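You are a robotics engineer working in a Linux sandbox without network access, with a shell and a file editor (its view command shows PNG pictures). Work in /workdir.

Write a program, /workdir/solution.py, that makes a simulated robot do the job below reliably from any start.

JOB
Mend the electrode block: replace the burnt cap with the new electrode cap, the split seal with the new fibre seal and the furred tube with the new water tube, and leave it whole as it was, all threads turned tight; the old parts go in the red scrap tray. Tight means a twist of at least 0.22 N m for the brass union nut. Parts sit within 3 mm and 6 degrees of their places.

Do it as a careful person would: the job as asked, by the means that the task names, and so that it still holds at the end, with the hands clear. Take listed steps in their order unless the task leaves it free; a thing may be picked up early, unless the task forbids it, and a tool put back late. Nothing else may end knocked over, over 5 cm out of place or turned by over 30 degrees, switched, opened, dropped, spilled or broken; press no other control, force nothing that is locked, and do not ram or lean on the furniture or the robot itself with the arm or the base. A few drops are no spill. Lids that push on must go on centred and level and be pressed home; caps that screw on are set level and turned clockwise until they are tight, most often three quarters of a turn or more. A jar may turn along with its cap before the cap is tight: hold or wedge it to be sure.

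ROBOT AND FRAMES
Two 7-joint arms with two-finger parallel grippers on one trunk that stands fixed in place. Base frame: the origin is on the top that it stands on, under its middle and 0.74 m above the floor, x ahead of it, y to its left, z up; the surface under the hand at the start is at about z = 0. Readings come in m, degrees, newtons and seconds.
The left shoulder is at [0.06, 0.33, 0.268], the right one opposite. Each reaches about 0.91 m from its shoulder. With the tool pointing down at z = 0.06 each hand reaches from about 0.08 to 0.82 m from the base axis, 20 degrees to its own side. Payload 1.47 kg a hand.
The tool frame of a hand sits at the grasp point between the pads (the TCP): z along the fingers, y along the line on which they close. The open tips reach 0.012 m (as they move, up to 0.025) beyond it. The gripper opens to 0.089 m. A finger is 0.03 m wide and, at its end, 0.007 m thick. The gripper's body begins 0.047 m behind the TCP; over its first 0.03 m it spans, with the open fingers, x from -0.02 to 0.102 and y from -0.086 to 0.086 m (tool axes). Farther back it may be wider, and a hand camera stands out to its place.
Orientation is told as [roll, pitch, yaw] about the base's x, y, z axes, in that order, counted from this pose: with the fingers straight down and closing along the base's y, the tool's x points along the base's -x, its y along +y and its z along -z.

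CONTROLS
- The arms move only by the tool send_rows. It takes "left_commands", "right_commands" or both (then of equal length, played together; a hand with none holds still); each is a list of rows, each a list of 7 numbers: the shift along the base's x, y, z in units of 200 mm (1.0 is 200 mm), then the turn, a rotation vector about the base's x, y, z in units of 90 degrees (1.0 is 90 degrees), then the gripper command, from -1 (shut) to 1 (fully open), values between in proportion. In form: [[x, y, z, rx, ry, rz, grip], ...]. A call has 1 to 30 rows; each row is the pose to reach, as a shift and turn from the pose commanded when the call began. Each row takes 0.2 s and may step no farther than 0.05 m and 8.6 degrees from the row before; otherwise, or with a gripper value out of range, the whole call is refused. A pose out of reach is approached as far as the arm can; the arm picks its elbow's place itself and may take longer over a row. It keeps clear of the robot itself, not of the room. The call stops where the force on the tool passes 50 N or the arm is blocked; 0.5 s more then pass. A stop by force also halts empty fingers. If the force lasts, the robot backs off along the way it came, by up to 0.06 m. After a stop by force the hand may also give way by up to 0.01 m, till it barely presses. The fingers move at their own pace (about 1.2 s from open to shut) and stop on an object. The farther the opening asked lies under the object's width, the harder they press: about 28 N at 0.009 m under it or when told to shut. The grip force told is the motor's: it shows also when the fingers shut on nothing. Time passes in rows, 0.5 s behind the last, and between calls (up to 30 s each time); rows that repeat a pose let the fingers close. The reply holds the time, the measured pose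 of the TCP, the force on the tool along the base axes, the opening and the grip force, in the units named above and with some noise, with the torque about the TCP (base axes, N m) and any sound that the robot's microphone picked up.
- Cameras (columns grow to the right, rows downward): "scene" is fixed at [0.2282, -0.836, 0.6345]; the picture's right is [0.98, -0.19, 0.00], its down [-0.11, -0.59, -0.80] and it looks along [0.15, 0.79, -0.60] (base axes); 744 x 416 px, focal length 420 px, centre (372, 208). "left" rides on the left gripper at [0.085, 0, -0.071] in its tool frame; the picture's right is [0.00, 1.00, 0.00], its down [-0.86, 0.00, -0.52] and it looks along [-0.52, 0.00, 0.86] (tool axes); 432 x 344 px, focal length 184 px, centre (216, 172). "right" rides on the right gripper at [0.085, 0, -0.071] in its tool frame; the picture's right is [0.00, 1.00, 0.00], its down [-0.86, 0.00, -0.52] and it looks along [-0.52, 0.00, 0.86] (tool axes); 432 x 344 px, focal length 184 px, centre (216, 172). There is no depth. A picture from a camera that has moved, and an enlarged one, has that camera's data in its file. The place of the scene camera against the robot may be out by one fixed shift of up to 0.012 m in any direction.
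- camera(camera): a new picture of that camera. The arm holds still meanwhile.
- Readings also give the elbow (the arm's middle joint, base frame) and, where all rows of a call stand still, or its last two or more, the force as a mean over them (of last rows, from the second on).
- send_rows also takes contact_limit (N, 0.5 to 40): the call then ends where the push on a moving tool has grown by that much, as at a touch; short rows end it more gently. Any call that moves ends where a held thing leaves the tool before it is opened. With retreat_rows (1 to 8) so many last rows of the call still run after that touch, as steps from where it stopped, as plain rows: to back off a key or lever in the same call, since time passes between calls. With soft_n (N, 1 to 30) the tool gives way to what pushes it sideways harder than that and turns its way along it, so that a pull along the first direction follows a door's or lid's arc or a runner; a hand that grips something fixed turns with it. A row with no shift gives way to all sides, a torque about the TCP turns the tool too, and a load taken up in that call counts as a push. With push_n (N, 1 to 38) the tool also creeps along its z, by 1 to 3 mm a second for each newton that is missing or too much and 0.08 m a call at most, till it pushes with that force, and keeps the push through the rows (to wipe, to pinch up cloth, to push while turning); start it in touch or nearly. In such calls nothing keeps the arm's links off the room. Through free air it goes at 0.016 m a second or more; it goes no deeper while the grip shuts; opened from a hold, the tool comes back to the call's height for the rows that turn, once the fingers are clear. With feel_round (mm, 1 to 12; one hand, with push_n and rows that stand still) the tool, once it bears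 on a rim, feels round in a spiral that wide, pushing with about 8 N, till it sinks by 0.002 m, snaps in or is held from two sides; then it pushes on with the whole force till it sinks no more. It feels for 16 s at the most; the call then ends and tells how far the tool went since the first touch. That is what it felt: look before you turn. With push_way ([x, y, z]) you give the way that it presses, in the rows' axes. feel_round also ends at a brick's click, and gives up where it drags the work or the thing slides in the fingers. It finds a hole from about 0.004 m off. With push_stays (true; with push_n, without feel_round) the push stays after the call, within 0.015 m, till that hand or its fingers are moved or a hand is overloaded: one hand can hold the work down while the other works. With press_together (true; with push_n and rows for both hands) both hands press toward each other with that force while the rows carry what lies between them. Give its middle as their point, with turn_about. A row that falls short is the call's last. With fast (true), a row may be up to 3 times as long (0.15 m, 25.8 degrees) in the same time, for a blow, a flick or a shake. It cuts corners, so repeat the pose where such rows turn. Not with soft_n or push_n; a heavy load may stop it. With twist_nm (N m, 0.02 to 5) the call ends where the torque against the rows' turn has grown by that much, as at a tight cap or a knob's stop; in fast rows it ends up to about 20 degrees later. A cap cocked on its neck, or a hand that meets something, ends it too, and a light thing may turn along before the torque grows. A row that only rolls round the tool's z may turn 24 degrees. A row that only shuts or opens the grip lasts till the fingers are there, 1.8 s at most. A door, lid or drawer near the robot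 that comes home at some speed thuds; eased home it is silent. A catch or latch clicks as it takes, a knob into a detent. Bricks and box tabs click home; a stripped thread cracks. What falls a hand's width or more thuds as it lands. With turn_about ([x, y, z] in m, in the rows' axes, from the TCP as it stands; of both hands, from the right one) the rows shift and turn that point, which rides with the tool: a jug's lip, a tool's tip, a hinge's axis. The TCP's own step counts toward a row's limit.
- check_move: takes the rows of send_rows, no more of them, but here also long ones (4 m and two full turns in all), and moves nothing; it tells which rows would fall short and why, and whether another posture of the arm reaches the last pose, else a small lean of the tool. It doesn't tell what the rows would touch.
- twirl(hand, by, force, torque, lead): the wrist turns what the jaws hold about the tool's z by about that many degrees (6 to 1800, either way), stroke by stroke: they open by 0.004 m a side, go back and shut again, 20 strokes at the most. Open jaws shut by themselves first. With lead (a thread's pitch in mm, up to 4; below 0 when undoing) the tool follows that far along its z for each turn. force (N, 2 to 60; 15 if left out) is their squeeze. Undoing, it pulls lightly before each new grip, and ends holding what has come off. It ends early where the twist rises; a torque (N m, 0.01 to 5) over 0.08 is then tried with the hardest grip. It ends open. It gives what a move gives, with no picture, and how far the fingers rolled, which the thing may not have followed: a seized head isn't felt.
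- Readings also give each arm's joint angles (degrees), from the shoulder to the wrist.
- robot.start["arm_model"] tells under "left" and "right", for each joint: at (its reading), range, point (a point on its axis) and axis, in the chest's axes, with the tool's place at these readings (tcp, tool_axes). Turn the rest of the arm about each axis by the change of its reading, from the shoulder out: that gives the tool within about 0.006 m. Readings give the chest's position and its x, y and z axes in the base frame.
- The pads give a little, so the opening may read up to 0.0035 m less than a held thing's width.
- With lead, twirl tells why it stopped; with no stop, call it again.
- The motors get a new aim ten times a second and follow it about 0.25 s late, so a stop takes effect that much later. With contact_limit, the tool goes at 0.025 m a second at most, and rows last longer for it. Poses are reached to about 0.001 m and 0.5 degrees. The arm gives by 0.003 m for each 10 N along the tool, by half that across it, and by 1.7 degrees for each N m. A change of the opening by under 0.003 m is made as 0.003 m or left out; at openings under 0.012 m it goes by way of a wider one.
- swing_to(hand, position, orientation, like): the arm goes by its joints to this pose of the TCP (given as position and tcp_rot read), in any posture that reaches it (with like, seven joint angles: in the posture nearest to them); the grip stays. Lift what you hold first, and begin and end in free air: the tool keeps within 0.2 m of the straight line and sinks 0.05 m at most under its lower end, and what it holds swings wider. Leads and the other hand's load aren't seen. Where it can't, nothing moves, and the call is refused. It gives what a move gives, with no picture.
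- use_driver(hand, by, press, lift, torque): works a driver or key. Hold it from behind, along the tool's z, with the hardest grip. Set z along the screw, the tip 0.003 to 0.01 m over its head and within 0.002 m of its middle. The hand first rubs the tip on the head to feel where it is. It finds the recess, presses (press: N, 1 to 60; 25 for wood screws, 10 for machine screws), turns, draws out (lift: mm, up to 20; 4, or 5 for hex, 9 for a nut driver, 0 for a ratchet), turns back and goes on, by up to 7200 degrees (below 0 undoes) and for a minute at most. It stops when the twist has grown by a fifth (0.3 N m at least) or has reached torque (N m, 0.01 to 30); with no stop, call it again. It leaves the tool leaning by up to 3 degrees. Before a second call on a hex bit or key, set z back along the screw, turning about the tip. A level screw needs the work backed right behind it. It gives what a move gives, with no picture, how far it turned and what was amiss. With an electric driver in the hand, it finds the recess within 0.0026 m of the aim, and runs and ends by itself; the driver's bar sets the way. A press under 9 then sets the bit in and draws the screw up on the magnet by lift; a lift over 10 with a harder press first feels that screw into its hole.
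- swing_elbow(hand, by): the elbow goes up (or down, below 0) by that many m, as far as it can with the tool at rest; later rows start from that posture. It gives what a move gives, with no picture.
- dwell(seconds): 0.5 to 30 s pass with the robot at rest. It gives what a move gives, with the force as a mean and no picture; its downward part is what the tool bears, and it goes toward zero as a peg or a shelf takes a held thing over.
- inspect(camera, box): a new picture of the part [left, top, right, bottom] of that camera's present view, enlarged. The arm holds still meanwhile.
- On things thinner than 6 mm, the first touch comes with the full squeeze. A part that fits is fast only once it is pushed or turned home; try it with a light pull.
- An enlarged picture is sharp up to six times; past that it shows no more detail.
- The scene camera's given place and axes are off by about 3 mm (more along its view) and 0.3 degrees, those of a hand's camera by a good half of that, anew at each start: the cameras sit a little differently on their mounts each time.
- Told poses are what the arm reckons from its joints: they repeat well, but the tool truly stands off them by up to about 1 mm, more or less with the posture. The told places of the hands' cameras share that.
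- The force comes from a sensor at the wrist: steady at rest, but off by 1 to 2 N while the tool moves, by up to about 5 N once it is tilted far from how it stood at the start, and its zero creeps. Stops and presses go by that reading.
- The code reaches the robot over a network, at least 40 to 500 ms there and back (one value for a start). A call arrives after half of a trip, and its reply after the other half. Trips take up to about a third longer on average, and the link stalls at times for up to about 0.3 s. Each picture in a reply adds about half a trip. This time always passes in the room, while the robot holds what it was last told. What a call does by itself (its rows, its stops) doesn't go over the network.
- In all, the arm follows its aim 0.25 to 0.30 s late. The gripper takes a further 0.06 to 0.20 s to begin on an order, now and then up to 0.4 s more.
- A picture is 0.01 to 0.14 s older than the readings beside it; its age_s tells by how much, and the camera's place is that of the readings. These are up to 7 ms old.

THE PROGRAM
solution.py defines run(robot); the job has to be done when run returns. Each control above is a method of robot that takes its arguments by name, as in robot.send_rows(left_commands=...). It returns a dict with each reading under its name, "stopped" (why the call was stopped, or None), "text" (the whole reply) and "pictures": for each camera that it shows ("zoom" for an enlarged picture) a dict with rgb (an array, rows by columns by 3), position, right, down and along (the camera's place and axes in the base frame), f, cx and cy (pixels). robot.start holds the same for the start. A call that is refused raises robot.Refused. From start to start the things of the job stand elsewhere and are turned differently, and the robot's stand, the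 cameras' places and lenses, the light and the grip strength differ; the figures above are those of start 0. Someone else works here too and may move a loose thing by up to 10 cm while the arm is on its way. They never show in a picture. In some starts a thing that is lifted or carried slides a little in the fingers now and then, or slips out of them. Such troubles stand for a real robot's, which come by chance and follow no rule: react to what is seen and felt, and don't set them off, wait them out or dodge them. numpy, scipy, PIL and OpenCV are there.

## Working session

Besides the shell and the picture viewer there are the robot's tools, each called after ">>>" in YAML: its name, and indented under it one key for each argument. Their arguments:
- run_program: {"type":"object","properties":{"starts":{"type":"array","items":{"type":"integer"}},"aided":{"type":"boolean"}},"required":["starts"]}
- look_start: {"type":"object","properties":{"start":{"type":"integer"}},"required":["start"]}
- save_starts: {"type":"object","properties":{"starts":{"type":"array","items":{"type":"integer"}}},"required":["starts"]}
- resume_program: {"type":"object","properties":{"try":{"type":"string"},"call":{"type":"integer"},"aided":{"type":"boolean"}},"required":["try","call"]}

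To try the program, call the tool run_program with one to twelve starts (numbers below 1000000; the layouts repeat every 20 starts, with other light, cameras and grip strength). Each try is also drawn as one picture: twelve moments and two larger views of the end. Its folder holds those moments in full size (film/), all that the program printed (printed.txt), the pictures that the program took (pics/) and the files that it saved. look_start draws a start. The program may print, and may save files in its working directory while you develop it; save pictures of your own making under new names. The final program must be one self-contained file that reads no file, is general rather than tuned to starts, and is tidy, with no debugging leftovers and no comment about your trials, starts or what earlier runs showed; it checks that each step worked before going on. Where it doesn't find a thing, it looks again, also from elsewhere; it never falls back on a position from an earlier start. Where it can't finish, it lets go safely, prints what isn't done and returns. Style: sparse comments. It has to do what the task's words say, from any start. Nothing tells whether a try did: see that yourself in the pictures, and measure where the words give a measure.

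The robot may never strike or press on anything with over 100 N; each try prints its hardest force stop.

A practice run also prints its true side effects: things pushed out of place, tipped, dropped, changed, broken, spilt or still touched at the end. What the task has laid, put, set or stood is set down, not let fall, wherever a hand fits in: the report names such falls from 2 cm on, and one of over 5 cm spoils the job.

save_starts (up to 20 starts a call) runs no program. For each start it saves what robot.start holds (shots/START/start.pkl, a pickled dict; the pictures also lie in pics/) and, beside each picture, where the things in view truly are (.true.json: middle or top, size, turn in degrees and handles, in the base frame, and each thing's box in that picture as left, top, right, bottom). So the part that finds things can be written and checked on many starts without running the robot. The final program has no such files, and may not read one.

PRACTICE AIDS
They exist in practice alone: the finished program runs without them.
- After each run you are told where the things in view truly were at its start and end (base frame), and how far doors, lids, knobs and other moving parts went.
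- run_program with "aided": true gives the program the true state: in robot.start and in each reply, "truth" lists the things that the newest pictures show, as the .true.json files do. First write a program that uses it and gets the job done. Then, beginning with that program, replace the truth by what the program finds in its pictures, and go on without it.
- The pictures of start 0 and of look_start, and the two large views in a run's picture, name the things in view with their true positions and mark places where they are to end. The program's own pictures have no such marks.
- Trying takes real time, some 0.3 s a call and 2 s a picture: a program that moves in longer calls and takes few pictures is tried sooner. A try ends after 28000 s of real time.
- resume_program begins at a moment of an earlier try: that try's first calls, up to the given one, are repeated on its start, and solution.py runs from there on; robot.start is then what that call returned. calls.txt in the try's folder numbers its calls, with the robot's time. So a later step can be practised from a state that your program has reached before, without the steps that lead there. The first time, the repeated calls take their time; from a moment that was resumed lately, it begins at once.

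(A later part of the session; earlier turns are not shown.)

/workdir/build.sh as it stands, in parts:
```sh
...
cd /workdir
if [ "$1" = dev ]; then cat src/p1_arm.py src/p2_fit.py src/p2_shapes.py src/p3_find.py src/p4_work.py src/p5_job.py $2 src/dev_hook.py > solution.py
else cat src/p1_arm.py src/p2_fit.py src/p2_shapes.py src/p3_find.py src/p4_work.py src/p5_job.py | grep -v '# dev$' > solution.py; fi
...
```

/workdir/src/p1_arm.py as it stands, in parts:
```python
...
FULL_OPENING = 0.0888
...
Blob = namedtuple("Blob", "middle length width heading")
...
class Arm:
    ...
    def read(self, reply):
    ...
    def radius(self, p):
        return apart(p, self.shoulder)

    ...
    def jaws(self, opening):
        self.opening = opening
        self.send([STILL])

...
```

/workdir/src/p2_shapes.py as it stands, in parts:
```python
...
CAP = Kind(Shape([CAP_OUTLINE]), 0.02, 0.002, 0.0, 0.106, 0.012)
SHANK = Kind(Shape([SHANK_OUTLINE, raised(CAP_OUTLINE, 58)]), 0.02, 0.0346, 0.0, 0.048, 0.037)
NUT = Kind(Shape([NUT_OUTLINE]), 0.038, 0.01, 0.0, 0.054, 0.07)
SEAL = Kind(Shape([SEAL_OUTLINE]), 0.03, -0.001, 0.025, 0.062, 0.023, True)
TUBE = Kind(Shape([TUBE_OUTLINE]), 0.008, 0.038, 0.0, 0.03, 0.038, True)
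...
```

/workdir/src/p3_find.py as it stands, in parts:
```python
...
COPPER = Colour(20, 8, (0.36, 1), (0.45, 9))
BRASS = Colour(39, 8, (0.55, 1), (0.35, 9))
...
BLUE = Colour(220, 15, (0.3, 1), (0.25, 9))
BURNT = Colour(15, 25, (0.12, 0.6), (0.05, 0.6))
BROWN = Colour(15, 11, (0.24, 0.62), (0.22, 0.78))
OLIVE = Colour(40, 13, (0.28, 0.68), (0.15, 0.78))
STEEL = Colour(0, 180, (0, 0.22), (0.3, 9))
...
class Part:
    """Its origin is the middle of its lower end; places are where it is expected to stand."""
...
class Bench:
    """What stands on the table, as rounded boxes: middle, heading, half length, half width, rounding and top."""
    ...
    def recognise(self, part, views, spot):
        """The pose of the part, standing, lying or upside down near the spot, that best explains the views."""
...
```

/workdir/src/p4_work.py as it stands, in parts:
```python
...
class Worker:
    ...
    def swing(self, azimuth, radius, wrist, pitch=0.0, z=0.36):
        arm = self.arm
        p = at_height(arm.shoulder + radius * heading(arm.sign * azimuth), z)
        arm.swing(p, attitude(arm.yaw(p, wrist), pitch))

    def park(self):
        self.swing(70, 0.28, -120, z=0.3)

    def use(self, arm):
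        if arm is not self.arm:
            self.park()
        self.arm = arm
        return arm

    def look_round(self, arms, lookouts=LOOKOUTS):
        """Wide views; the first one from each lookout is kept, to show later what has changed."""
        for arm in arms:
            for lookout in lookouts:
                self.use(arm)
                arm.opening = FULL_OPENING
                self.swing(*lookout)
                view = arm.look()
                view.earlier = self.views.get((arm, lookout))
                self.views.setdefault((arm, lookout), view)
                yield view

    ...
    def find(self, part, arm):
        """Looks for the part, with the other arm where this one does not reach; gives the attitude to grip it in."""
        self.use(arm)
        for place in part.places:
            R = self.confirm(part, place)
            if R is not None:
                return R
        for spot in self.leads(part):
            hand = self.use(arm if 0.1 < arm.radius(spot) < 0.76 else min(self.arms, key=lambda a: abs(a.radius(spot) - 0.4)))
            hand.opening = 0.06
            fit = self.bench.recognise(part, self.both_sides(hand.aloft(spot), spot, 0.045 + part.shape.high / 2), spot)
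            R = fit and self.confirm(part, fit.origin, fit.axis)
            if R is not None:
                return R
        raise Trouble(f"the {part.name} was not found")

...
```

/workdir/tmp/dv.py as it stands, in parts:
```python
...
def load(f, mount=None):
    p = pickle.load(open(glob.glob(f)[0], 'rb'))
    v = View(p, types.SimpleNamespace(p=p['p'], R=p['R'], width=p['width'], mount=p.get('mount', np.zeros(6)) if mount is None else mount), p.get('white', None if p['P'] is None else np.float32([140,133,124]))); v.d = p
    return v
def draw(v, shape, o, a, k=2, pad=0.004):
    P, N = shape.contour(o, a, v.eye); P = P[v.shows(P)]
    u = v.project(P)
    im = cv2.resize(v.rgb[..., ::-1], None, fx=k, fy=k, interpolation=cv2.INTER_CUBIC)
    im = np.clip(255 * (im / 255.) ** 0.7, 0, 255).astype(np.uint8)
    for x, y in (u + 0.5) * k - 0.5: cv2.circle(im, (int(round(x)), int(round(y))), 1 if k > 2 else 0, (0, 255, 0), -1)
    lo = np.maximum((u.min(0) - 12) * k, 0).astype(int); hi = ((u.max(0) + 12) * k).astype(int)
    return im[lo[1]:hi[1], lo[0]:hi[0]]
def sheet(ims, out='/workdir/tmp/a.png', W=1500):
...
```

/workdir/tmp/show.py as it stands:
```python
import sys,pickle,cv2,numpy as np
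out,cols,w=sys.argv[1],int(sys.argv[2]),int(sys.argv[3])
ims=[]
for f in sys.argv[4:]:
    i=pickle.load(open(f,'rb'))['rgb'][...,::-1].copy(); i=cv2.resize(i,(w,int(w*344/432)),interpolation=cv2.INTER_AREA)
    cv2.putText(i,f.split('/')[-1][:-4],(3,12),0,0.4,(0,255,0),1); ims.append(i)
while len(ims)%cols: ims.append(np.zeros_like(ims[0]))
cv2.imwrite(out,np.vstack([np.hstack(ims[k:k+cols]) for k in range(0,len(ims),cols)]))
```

>>> run_program:
  starts: [7]
  aided: true

```text
start 7: the program ran to its end; ended at 290 s after 168 calls; force stops 0; side effects: block seal1 on the floor; block burnt was dropped, not set down; block split was dropped, not set down; picture: runs/029_start7/film.png
truly, at the start (base frame, m): electrode shank middle [0.4, 0.005, 0.081], turned -90.0 degrees; fibre seal middle [0.233, 0.302, 0.028], turned -107.0 degrees; electrode shank middle [0.4, -0.065, 0.081], turned -90.0 degrees; water tube middle [0.332, 0.209, 0.032], turned -107.0 degrees; electrode shank middle [0.4, -0.135, 0.081], turned -90.0 degrees; electrode shank middle [0.4, -0.205, 0.081], turned -90.0 degrees; brass union nut middle [0.4, 0.005, 0.065], turned -90.0 degrees; electrode cap middle [0.502, -0.174, 0.011], turned -145.0 degrees; brass union nut middle [0.4, -0.065, 0.065], turned -90.0 degrees; electrode cap middle [0.4, -0.065, 0.117], turned -90.0 degrees; brass union nut middle [0.4, -0.135, 0.065], turned -90.0 degrees; electrode cap middle [0.4, -0.135, 0.117], turned -90.0 degrees; brass union nut middle [0.4, -0.205, 0.065], turned -90.0 degrees; electrode cap middle [0.4, -0.205, 0.117], turned -90.0 degrees; burnt cap middle [0.4, 0.005, 0.117], turned -90.0 degrees; scrap tray top [0.23, -0.37, 0.004], turned -89.0 degrees
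truly, at the end (base frame, m): electrode shank middle [0.4, 0.005, 0.081], turned -90.0 degrees; water tube middle [0.4, -0.065, 0.056], turned -90.0 degrees; electrode shank middle [0.302, 0.078, 0.013], turned 29.0 degrees; water tube middle [0.381, -0.018, 0.072], turned -152.0 degrees; electrode shank middle [0.4, -0.135, 0.081], turned -90.0 degrees; electrode shank middle [0.4, -0.205, 0.081], turned -90.0 degrees; brass union nut middle [0.4, 0.005, 0.065], turned -90.0 degrees; electrode cap middle [0.468, -0.115, 0.011], turned -173.0 degrees; brass union nut middle [0.286, -0.068, 0.019], turned 95.0 degrees; electrode cap middle [0.312, 0.044, 0.01], turned 29.0 degrees; brass union nut middle [0.4, -0.135, 0.065], turned -90.0 degrees; electrode cap middle [0.4, -0.135, 0.117], turned -90.0 degrees; brass union nut middle [0.4, -0.205, 0.065], turned -90.0 degrees; electrode cap middle [0.4, -0.205, 0.117], turned -90.0 degrees; split seal middle [0.318, -0.108, 0.002], turned 71.0 degrees; grey parts board middle [0.313, 0.247, 0.013], turned -107.0 degrees
[75s c41 p11] NOTE dropped new cap [ 468.1  -115.44  179.22]
[88s c52 p13] NOTE dropped burnt cap [368.04 -66.08 178.77]
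[143s c74 p15] NOTE dropped nut [344.32 -65.07 186.4 ]
[160s c88 p17] NOTE dropped shank [391.87  -3.72 211.8 ]
[174s c98 p19] NOTE dropped split seal [ 371.02 -117.2   178.  ]
[202s c113 p23] NOTE dropped seal [373.71  -6.36 178.  ]
[216s c123 p25] NOTE dropped tube [376.76 -18.41 214.85]
[254s c138 p31] NOTE scene ready
[277s c157 p39] NOTE short [ 257.3 -191.6  178.2] [ 224.27 -254.99  178.  ] [ 60.4  19.8  10.3  99.9  -4.1  61.2 -87.1]
[278s c159 p39] NOTE the left arm refused a move (it found no way there; nothing moved)
```

```bash
cd /workdir; grep -v "colour\|locate" runs/029_start7/log.txt | cut -c1-220; python tmp/show.py tmp/a.png 4 480 runs/029_start7/02[5-9]*.pkl runs/029_start7/0[34]*.pkl; python -c "
import pickle
c,t=pickle.load(open('runs/029_start7/cases.pkl','rb'))
for x in c: print(x)"
```

```text
[32s c11 p3] bench [401.27   4.41   0.  ] [427.85 306.43  18.  ] [335.18 209.42  18.  ] [ 231.82 -366.58   32.  ]
[47s c23 p7] calibrate left [ 399.77 -135.22   -0.04] [ 0.57 -0.18 -0.34] [-0.02  0.25  0.14] 0.62
[53s c27 p9] recognise new cap [ 506.45 -176.89    4.9 ] (array([ 501.47, -174.29,    0.04]), array([0.03, 0.03, 1.  ]), np.float64(0.9553128178630557))
[68s c36 p10] grip new cap 0.0197 28.0 [0.03 0.03 1.  ] [46.19  0.    0.  ]
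[74s c39 p10] send_rows ['heard: thud']
[75s c41 p11] NOTE dropped new cap [ 468.1  -115.44  179.22]
[82s c47 p12] grip burnt cap 0.0197 27.5 [0. 0. 1.] [16.34  0.    0.  ]
[84s c48 p12] send_rows ['heard: pop']
[86s c50 p12] send_rows ['heard: thud']
[88s c52 p13] NOTE dropped burnt cap [368.04 -66.08 178.77]
[104s c61 p14] undo 0 [-0.8 -0.3  0.3] [ 0.01 -0.15 -0.01] 0.0379 [ 77.   22.6 -29.6 115.1  15.9  45.9 139.1]
[113s c64 p14] undo 1 [-2.4 -1.8 -0.2] [ 0.01  0.04 -0.04] 0.0377 [ 78.   22.6 -30.7 115.   16.   46.3 150.2]
[121s c66 p14] undo 2 [-2.6 -1.5  0.2] [ 0.03  0.09 -0.03] 0.0379 [ 78.5  22.7 -31.3 114.6  16.4  47.1 149.7]
[129s c68 p14] undo 3 [ 0.  -0.7  0.4] [-0.01  0.08  0.  ] 0.0377 [ 78.4  22.6 -31.4 114.4  16.6  47.4 149.4]
[141s c72 p14] send_rows ['heard: thud, thud']
[143s c74 p15] NOTE dropped nut [344.32 -65.07 186.4 ]
[154s c83 p16] grip shank 0.0199 27.2 [0. 0. 1.] [35.72  0.    0.  ]
[160s c88 p17] NOTE dropped shank [391.87  -3.72 211.8 ]
[167s c93 p18] grip split seal 0.0283 8.9 [0. 0. 1.] [45.72  0.    0.  ]
[172s c96 p18] send_rows ['heard: thud']
[174s c98 p19] NOTE dropped split seal [ 371.02 -117.2   178.  ]
[180s c102 p21] recognise seal [236.14 303.07  31.17] (array([233.36, 301.9 ,  26.26]), array([-0.02,  0.  ,  1.  ]), np.float64(0.8687819712025644))
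[192s c108 p22] grip seal 0.0295 10.3 [-0.02  0.    1.  ] [160.94 -10.82   0.  ]
[200s c111 p22] send_rows ['heard: thud']
[202s c112 p22] send_rows ['heard: thud, thud, thud']
[202s c113 p23] NOTE dropped seal [373.71  -6.36 178.  ]
[209s c118 p24] grip tube 0.0079 27.9 [0. 0. 1.] [36.31  0.    0.  ]
[215s c121 p24] send_rows ['heard: thud']
[216s c123 p25] NOTE dropped tube [376.76 -18.41 214.85]
[254s c138 p31] NOTE scene ready
[277s c157 p39] send_rows ['left hand out of reach, approached as far as the arm can: row 6 (row 6: the arm would meet the other arm; short by 0.034 m and 2.0 degrees)']
[277s c157 p39] NOTE short [ 257.3 -191.6  178.2] [ 224.27 -254.99  178.  ] [ 60.4  19.8  10.3  99.9  -4.1  61.2 -87.1]
[278s c158 p39] send_rows ['left hand out of reach, approached as far as the arm can: row 1 (row 1: the arm would meet the other arm; short by 0.021 m and 0.0 degrees)']
[278s c159 p39] NOTE the left arm refused a move (it found no way there; nothing moved)
(32, array([0.31386524, 0.06828006, 0.013     ]), {'name': 'electrode shank', 'centre': [0.302, 0.078, 0.013], 'size': [0.028, 0.028, 0.067], 'yaw': 29.0, 'tilt': 95, 'foot_top_z': [-0.008, 0.034]})
(34, array([ 0.38746337, -0.00655446,  0.072     ]), {'name': 'water tube', 'centre': [0.381, -0.018, 0.072], 'size': [0.008, 0.008, 0.052], 'yaw': -152.0, 'tilt': 0, 'foot_top_z': [0.046, 0.098]})
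(36, array([ 0.48242125, -0.1227987 ,  0.011     ]), {'name': 'electrode cap', 'centre': [0.468, -0.115, 0.011], 'size': [0.02, 0.02, 0.022], 'yaw': -173.0, 'tilt': 0, 'foot_top_z': [0.0, 0.022]})
(38, array([ 0.29579898, -0.05477072,  0.019     ]), {'name': 'brass union nut', 'centre': [0.286, -0.068, 0.019], 'size': [0.038, 0.038, 0.022], 'yaw': 95.0, 'tilt': 90, 'foot_top_z': [-0.008, 0.046]})
(40, array([ 0.40037158, -0.06522082,  0.05      ]), None)
(42, array([0.32272822, 0.33882113, 0.018     ]), None)
```

View /workdir/tmp/a.png

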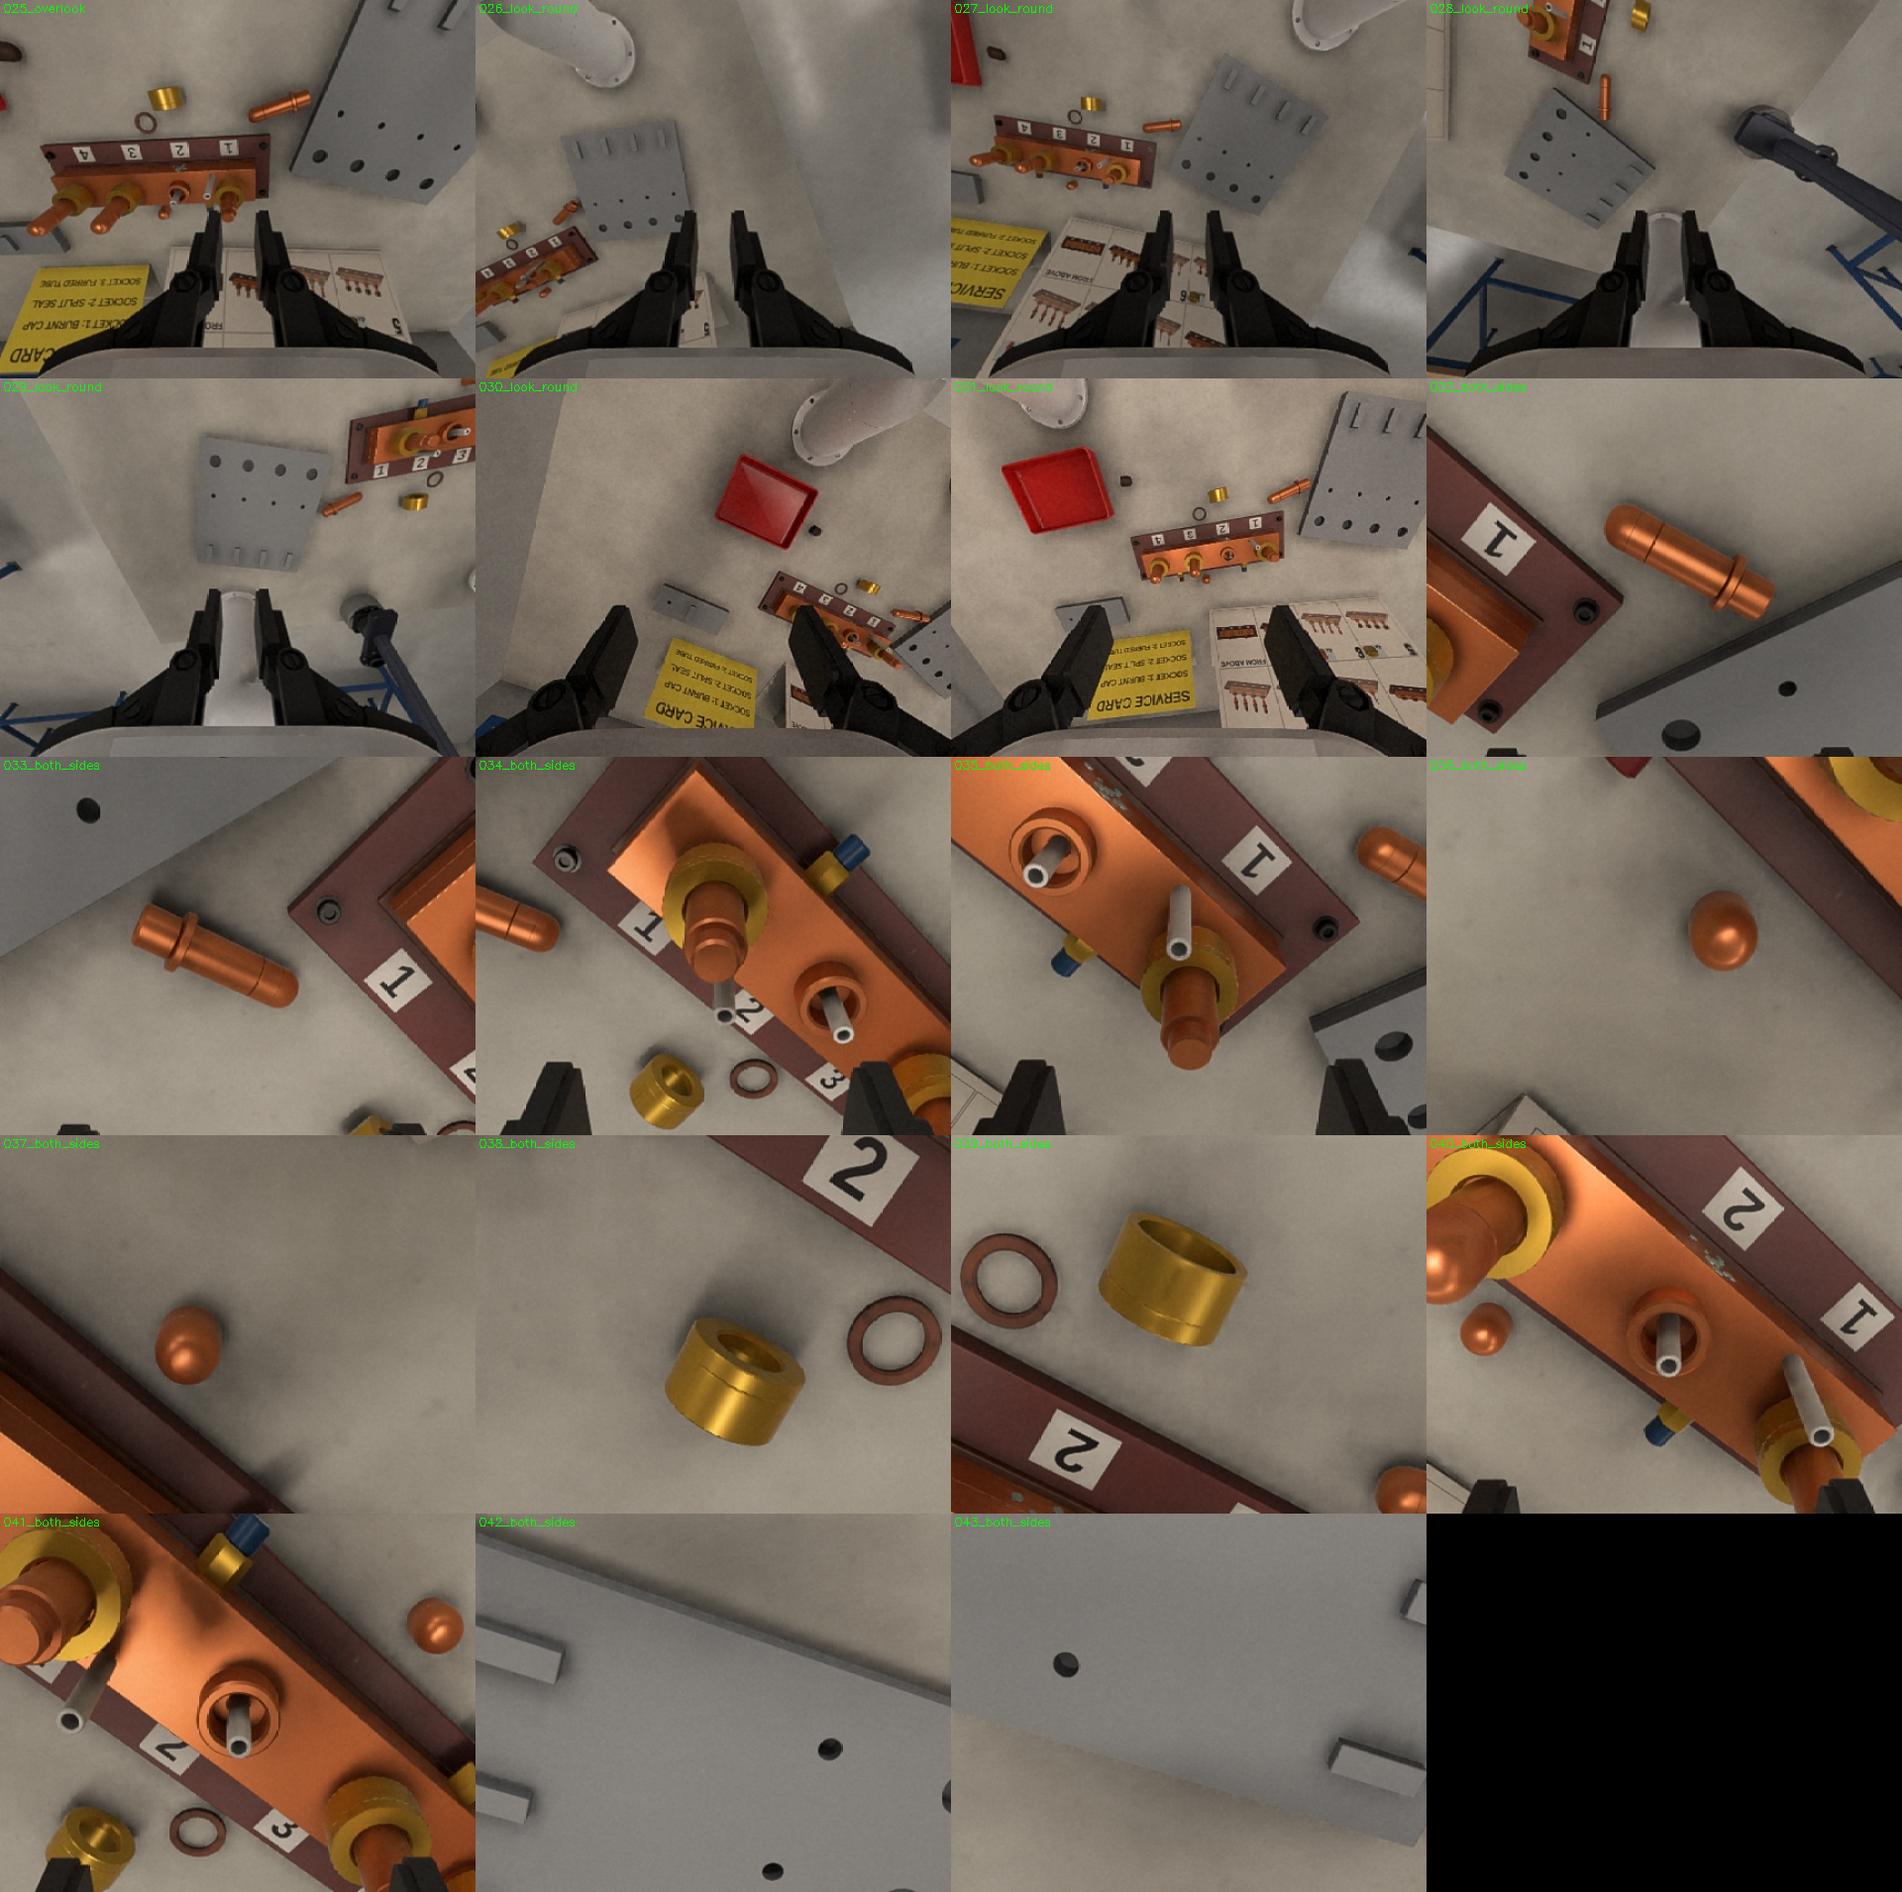

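```bash
cd /workdir && python - <<'E'
s=open('src/p4_work.py').read()
s=s.replace('''                arm.opening = FULL_OPENING
                self.swing(*lookout)
''','''                self.swing(*lookout)
                if not arm.held and arm.opening < FULL_OPENING:
                    arm.jaws(FULL_OPENING)
''')
s=s.replace("self.swing(70, 0.28, -120, z=0.3)","self.swing(65, 0.38, -120, z=0.33)")
s=s.replace('''            hand = self.use(arm if 0.1 < arm.radius(spot) < 0.76 else min(self.arms, key=lambda a: abs(a.radius(spot) - 0.4)))
''','''            other = self.left if arm is self.right else self.right
            hand = self.use(other if other.radius(spot) < 0.24 or arm.radius(spot) > max(0.74, other.radius(spot)) else arm)
''')
open('src/p4_work.py','w').write(s)
E
cat > tmp/t10.py <<'E'
import time
exec(open('/workdir/tmp/dv.py').read())
from copy import copy
def log(*a): pass
KIND = {'electrode cap': (CAP, COPPER), 'burnt cap': (CAP, BURNT), 'brass union nut': (NUT, BRASS), 'electrode shank': (SHANK, COPPER), 'split seal': (SEAL, BROWN), 'fibre seal': (SEAL, BLUE), 'water tube': (TUBE, STEEL), 'furred tube': (TUBE, OLIVE)}
def bench(run, open_=1):
    s, h, sh, tray, mount, spots = pickle.load(open(run + '/state.pkl', 'rb'))
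    b = Bench(s, h, sh, Blob(*tray)); b.open = open_
    return b, spots
if __name__ == '__main__':
    ims = []
    for run in sys.argv[1:]:
        b, spots = bench(run)
        cases, truth = pickle.load(open(run + '/cases.pkl', 'rb'))
        for n, spot, t in cases:
            views = [load(f'{run}/{n + k:03d}_*.pkl') for k in (0, 1)]
            for name in ([t['name']] if t else KIND):
                part = Part(name, *KIND[name]); t0 = time.time()
                out = []
                log = lambda *a: out.append(a)
                b.recognise(part, views, spot)
                fit = out[-1][-1]
                if not fit: print(n, name, 'none'); continue
                o, a, q = fit; o = o / 1000
                c = o + a * (0.0335 if part.kind is SHANK else part.shape.high / 2)
                print(run[-10:], n, name.ljust(16), 'q %.2f' % q, 'axis', a, ('err', (c - t['centre']) * 1000, 'tilt', t['tilt']) if t else ('NEG', c * 1000), '%.1fs' % (time.time() - t0))
                if t or q > 0.5: ims += [draw(v, part.shape, o, a, k=1) for v in views]
    sheet(ims)
E
python tmp/t10.py runs/029_start7
```

```text
029_start7 32 electrode shank  q 0.81 axis [ 0.28 -0.96 -0.08] ('err', array([ 0.15, -0.06, -0.31]), 'tilt', 95) 5.3s
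029_start7 34 water tube       q 0.75 axis [ 0.   -0.01  1.  ] ('err', array([ 0.04, -0.13, -0.12]), 'tilt', 0) 1.5s
029_start7 36 electrode cap    q 0.87 axis [0.01 0.06 1.  ] ('err', array([-0.67,  0.52,  0.26]), 'tilt', 0) 1.6s
029_start7 38 brass union nut  q 0.89 axis [ 1.    0.09 -0.01] ('err', array([-0.77,  0.32, -0.69]), 'tilt', 90) 2.3sTraceback (most recent call last):
  File "/workdir/tmp/t10.py", line 21, in <module>
    b.recognise(part, views, spot)
    ~~~~~~~~~~~^^^^^^^^^^^^^^^^^^^
  File "<string>", line 229, in recognise
  File "<string>", line 221, in refine
  File "<string>", line 221, in <genexpr>
  File "<string>", line 185, in measure
Trouble: a part is out of view
```

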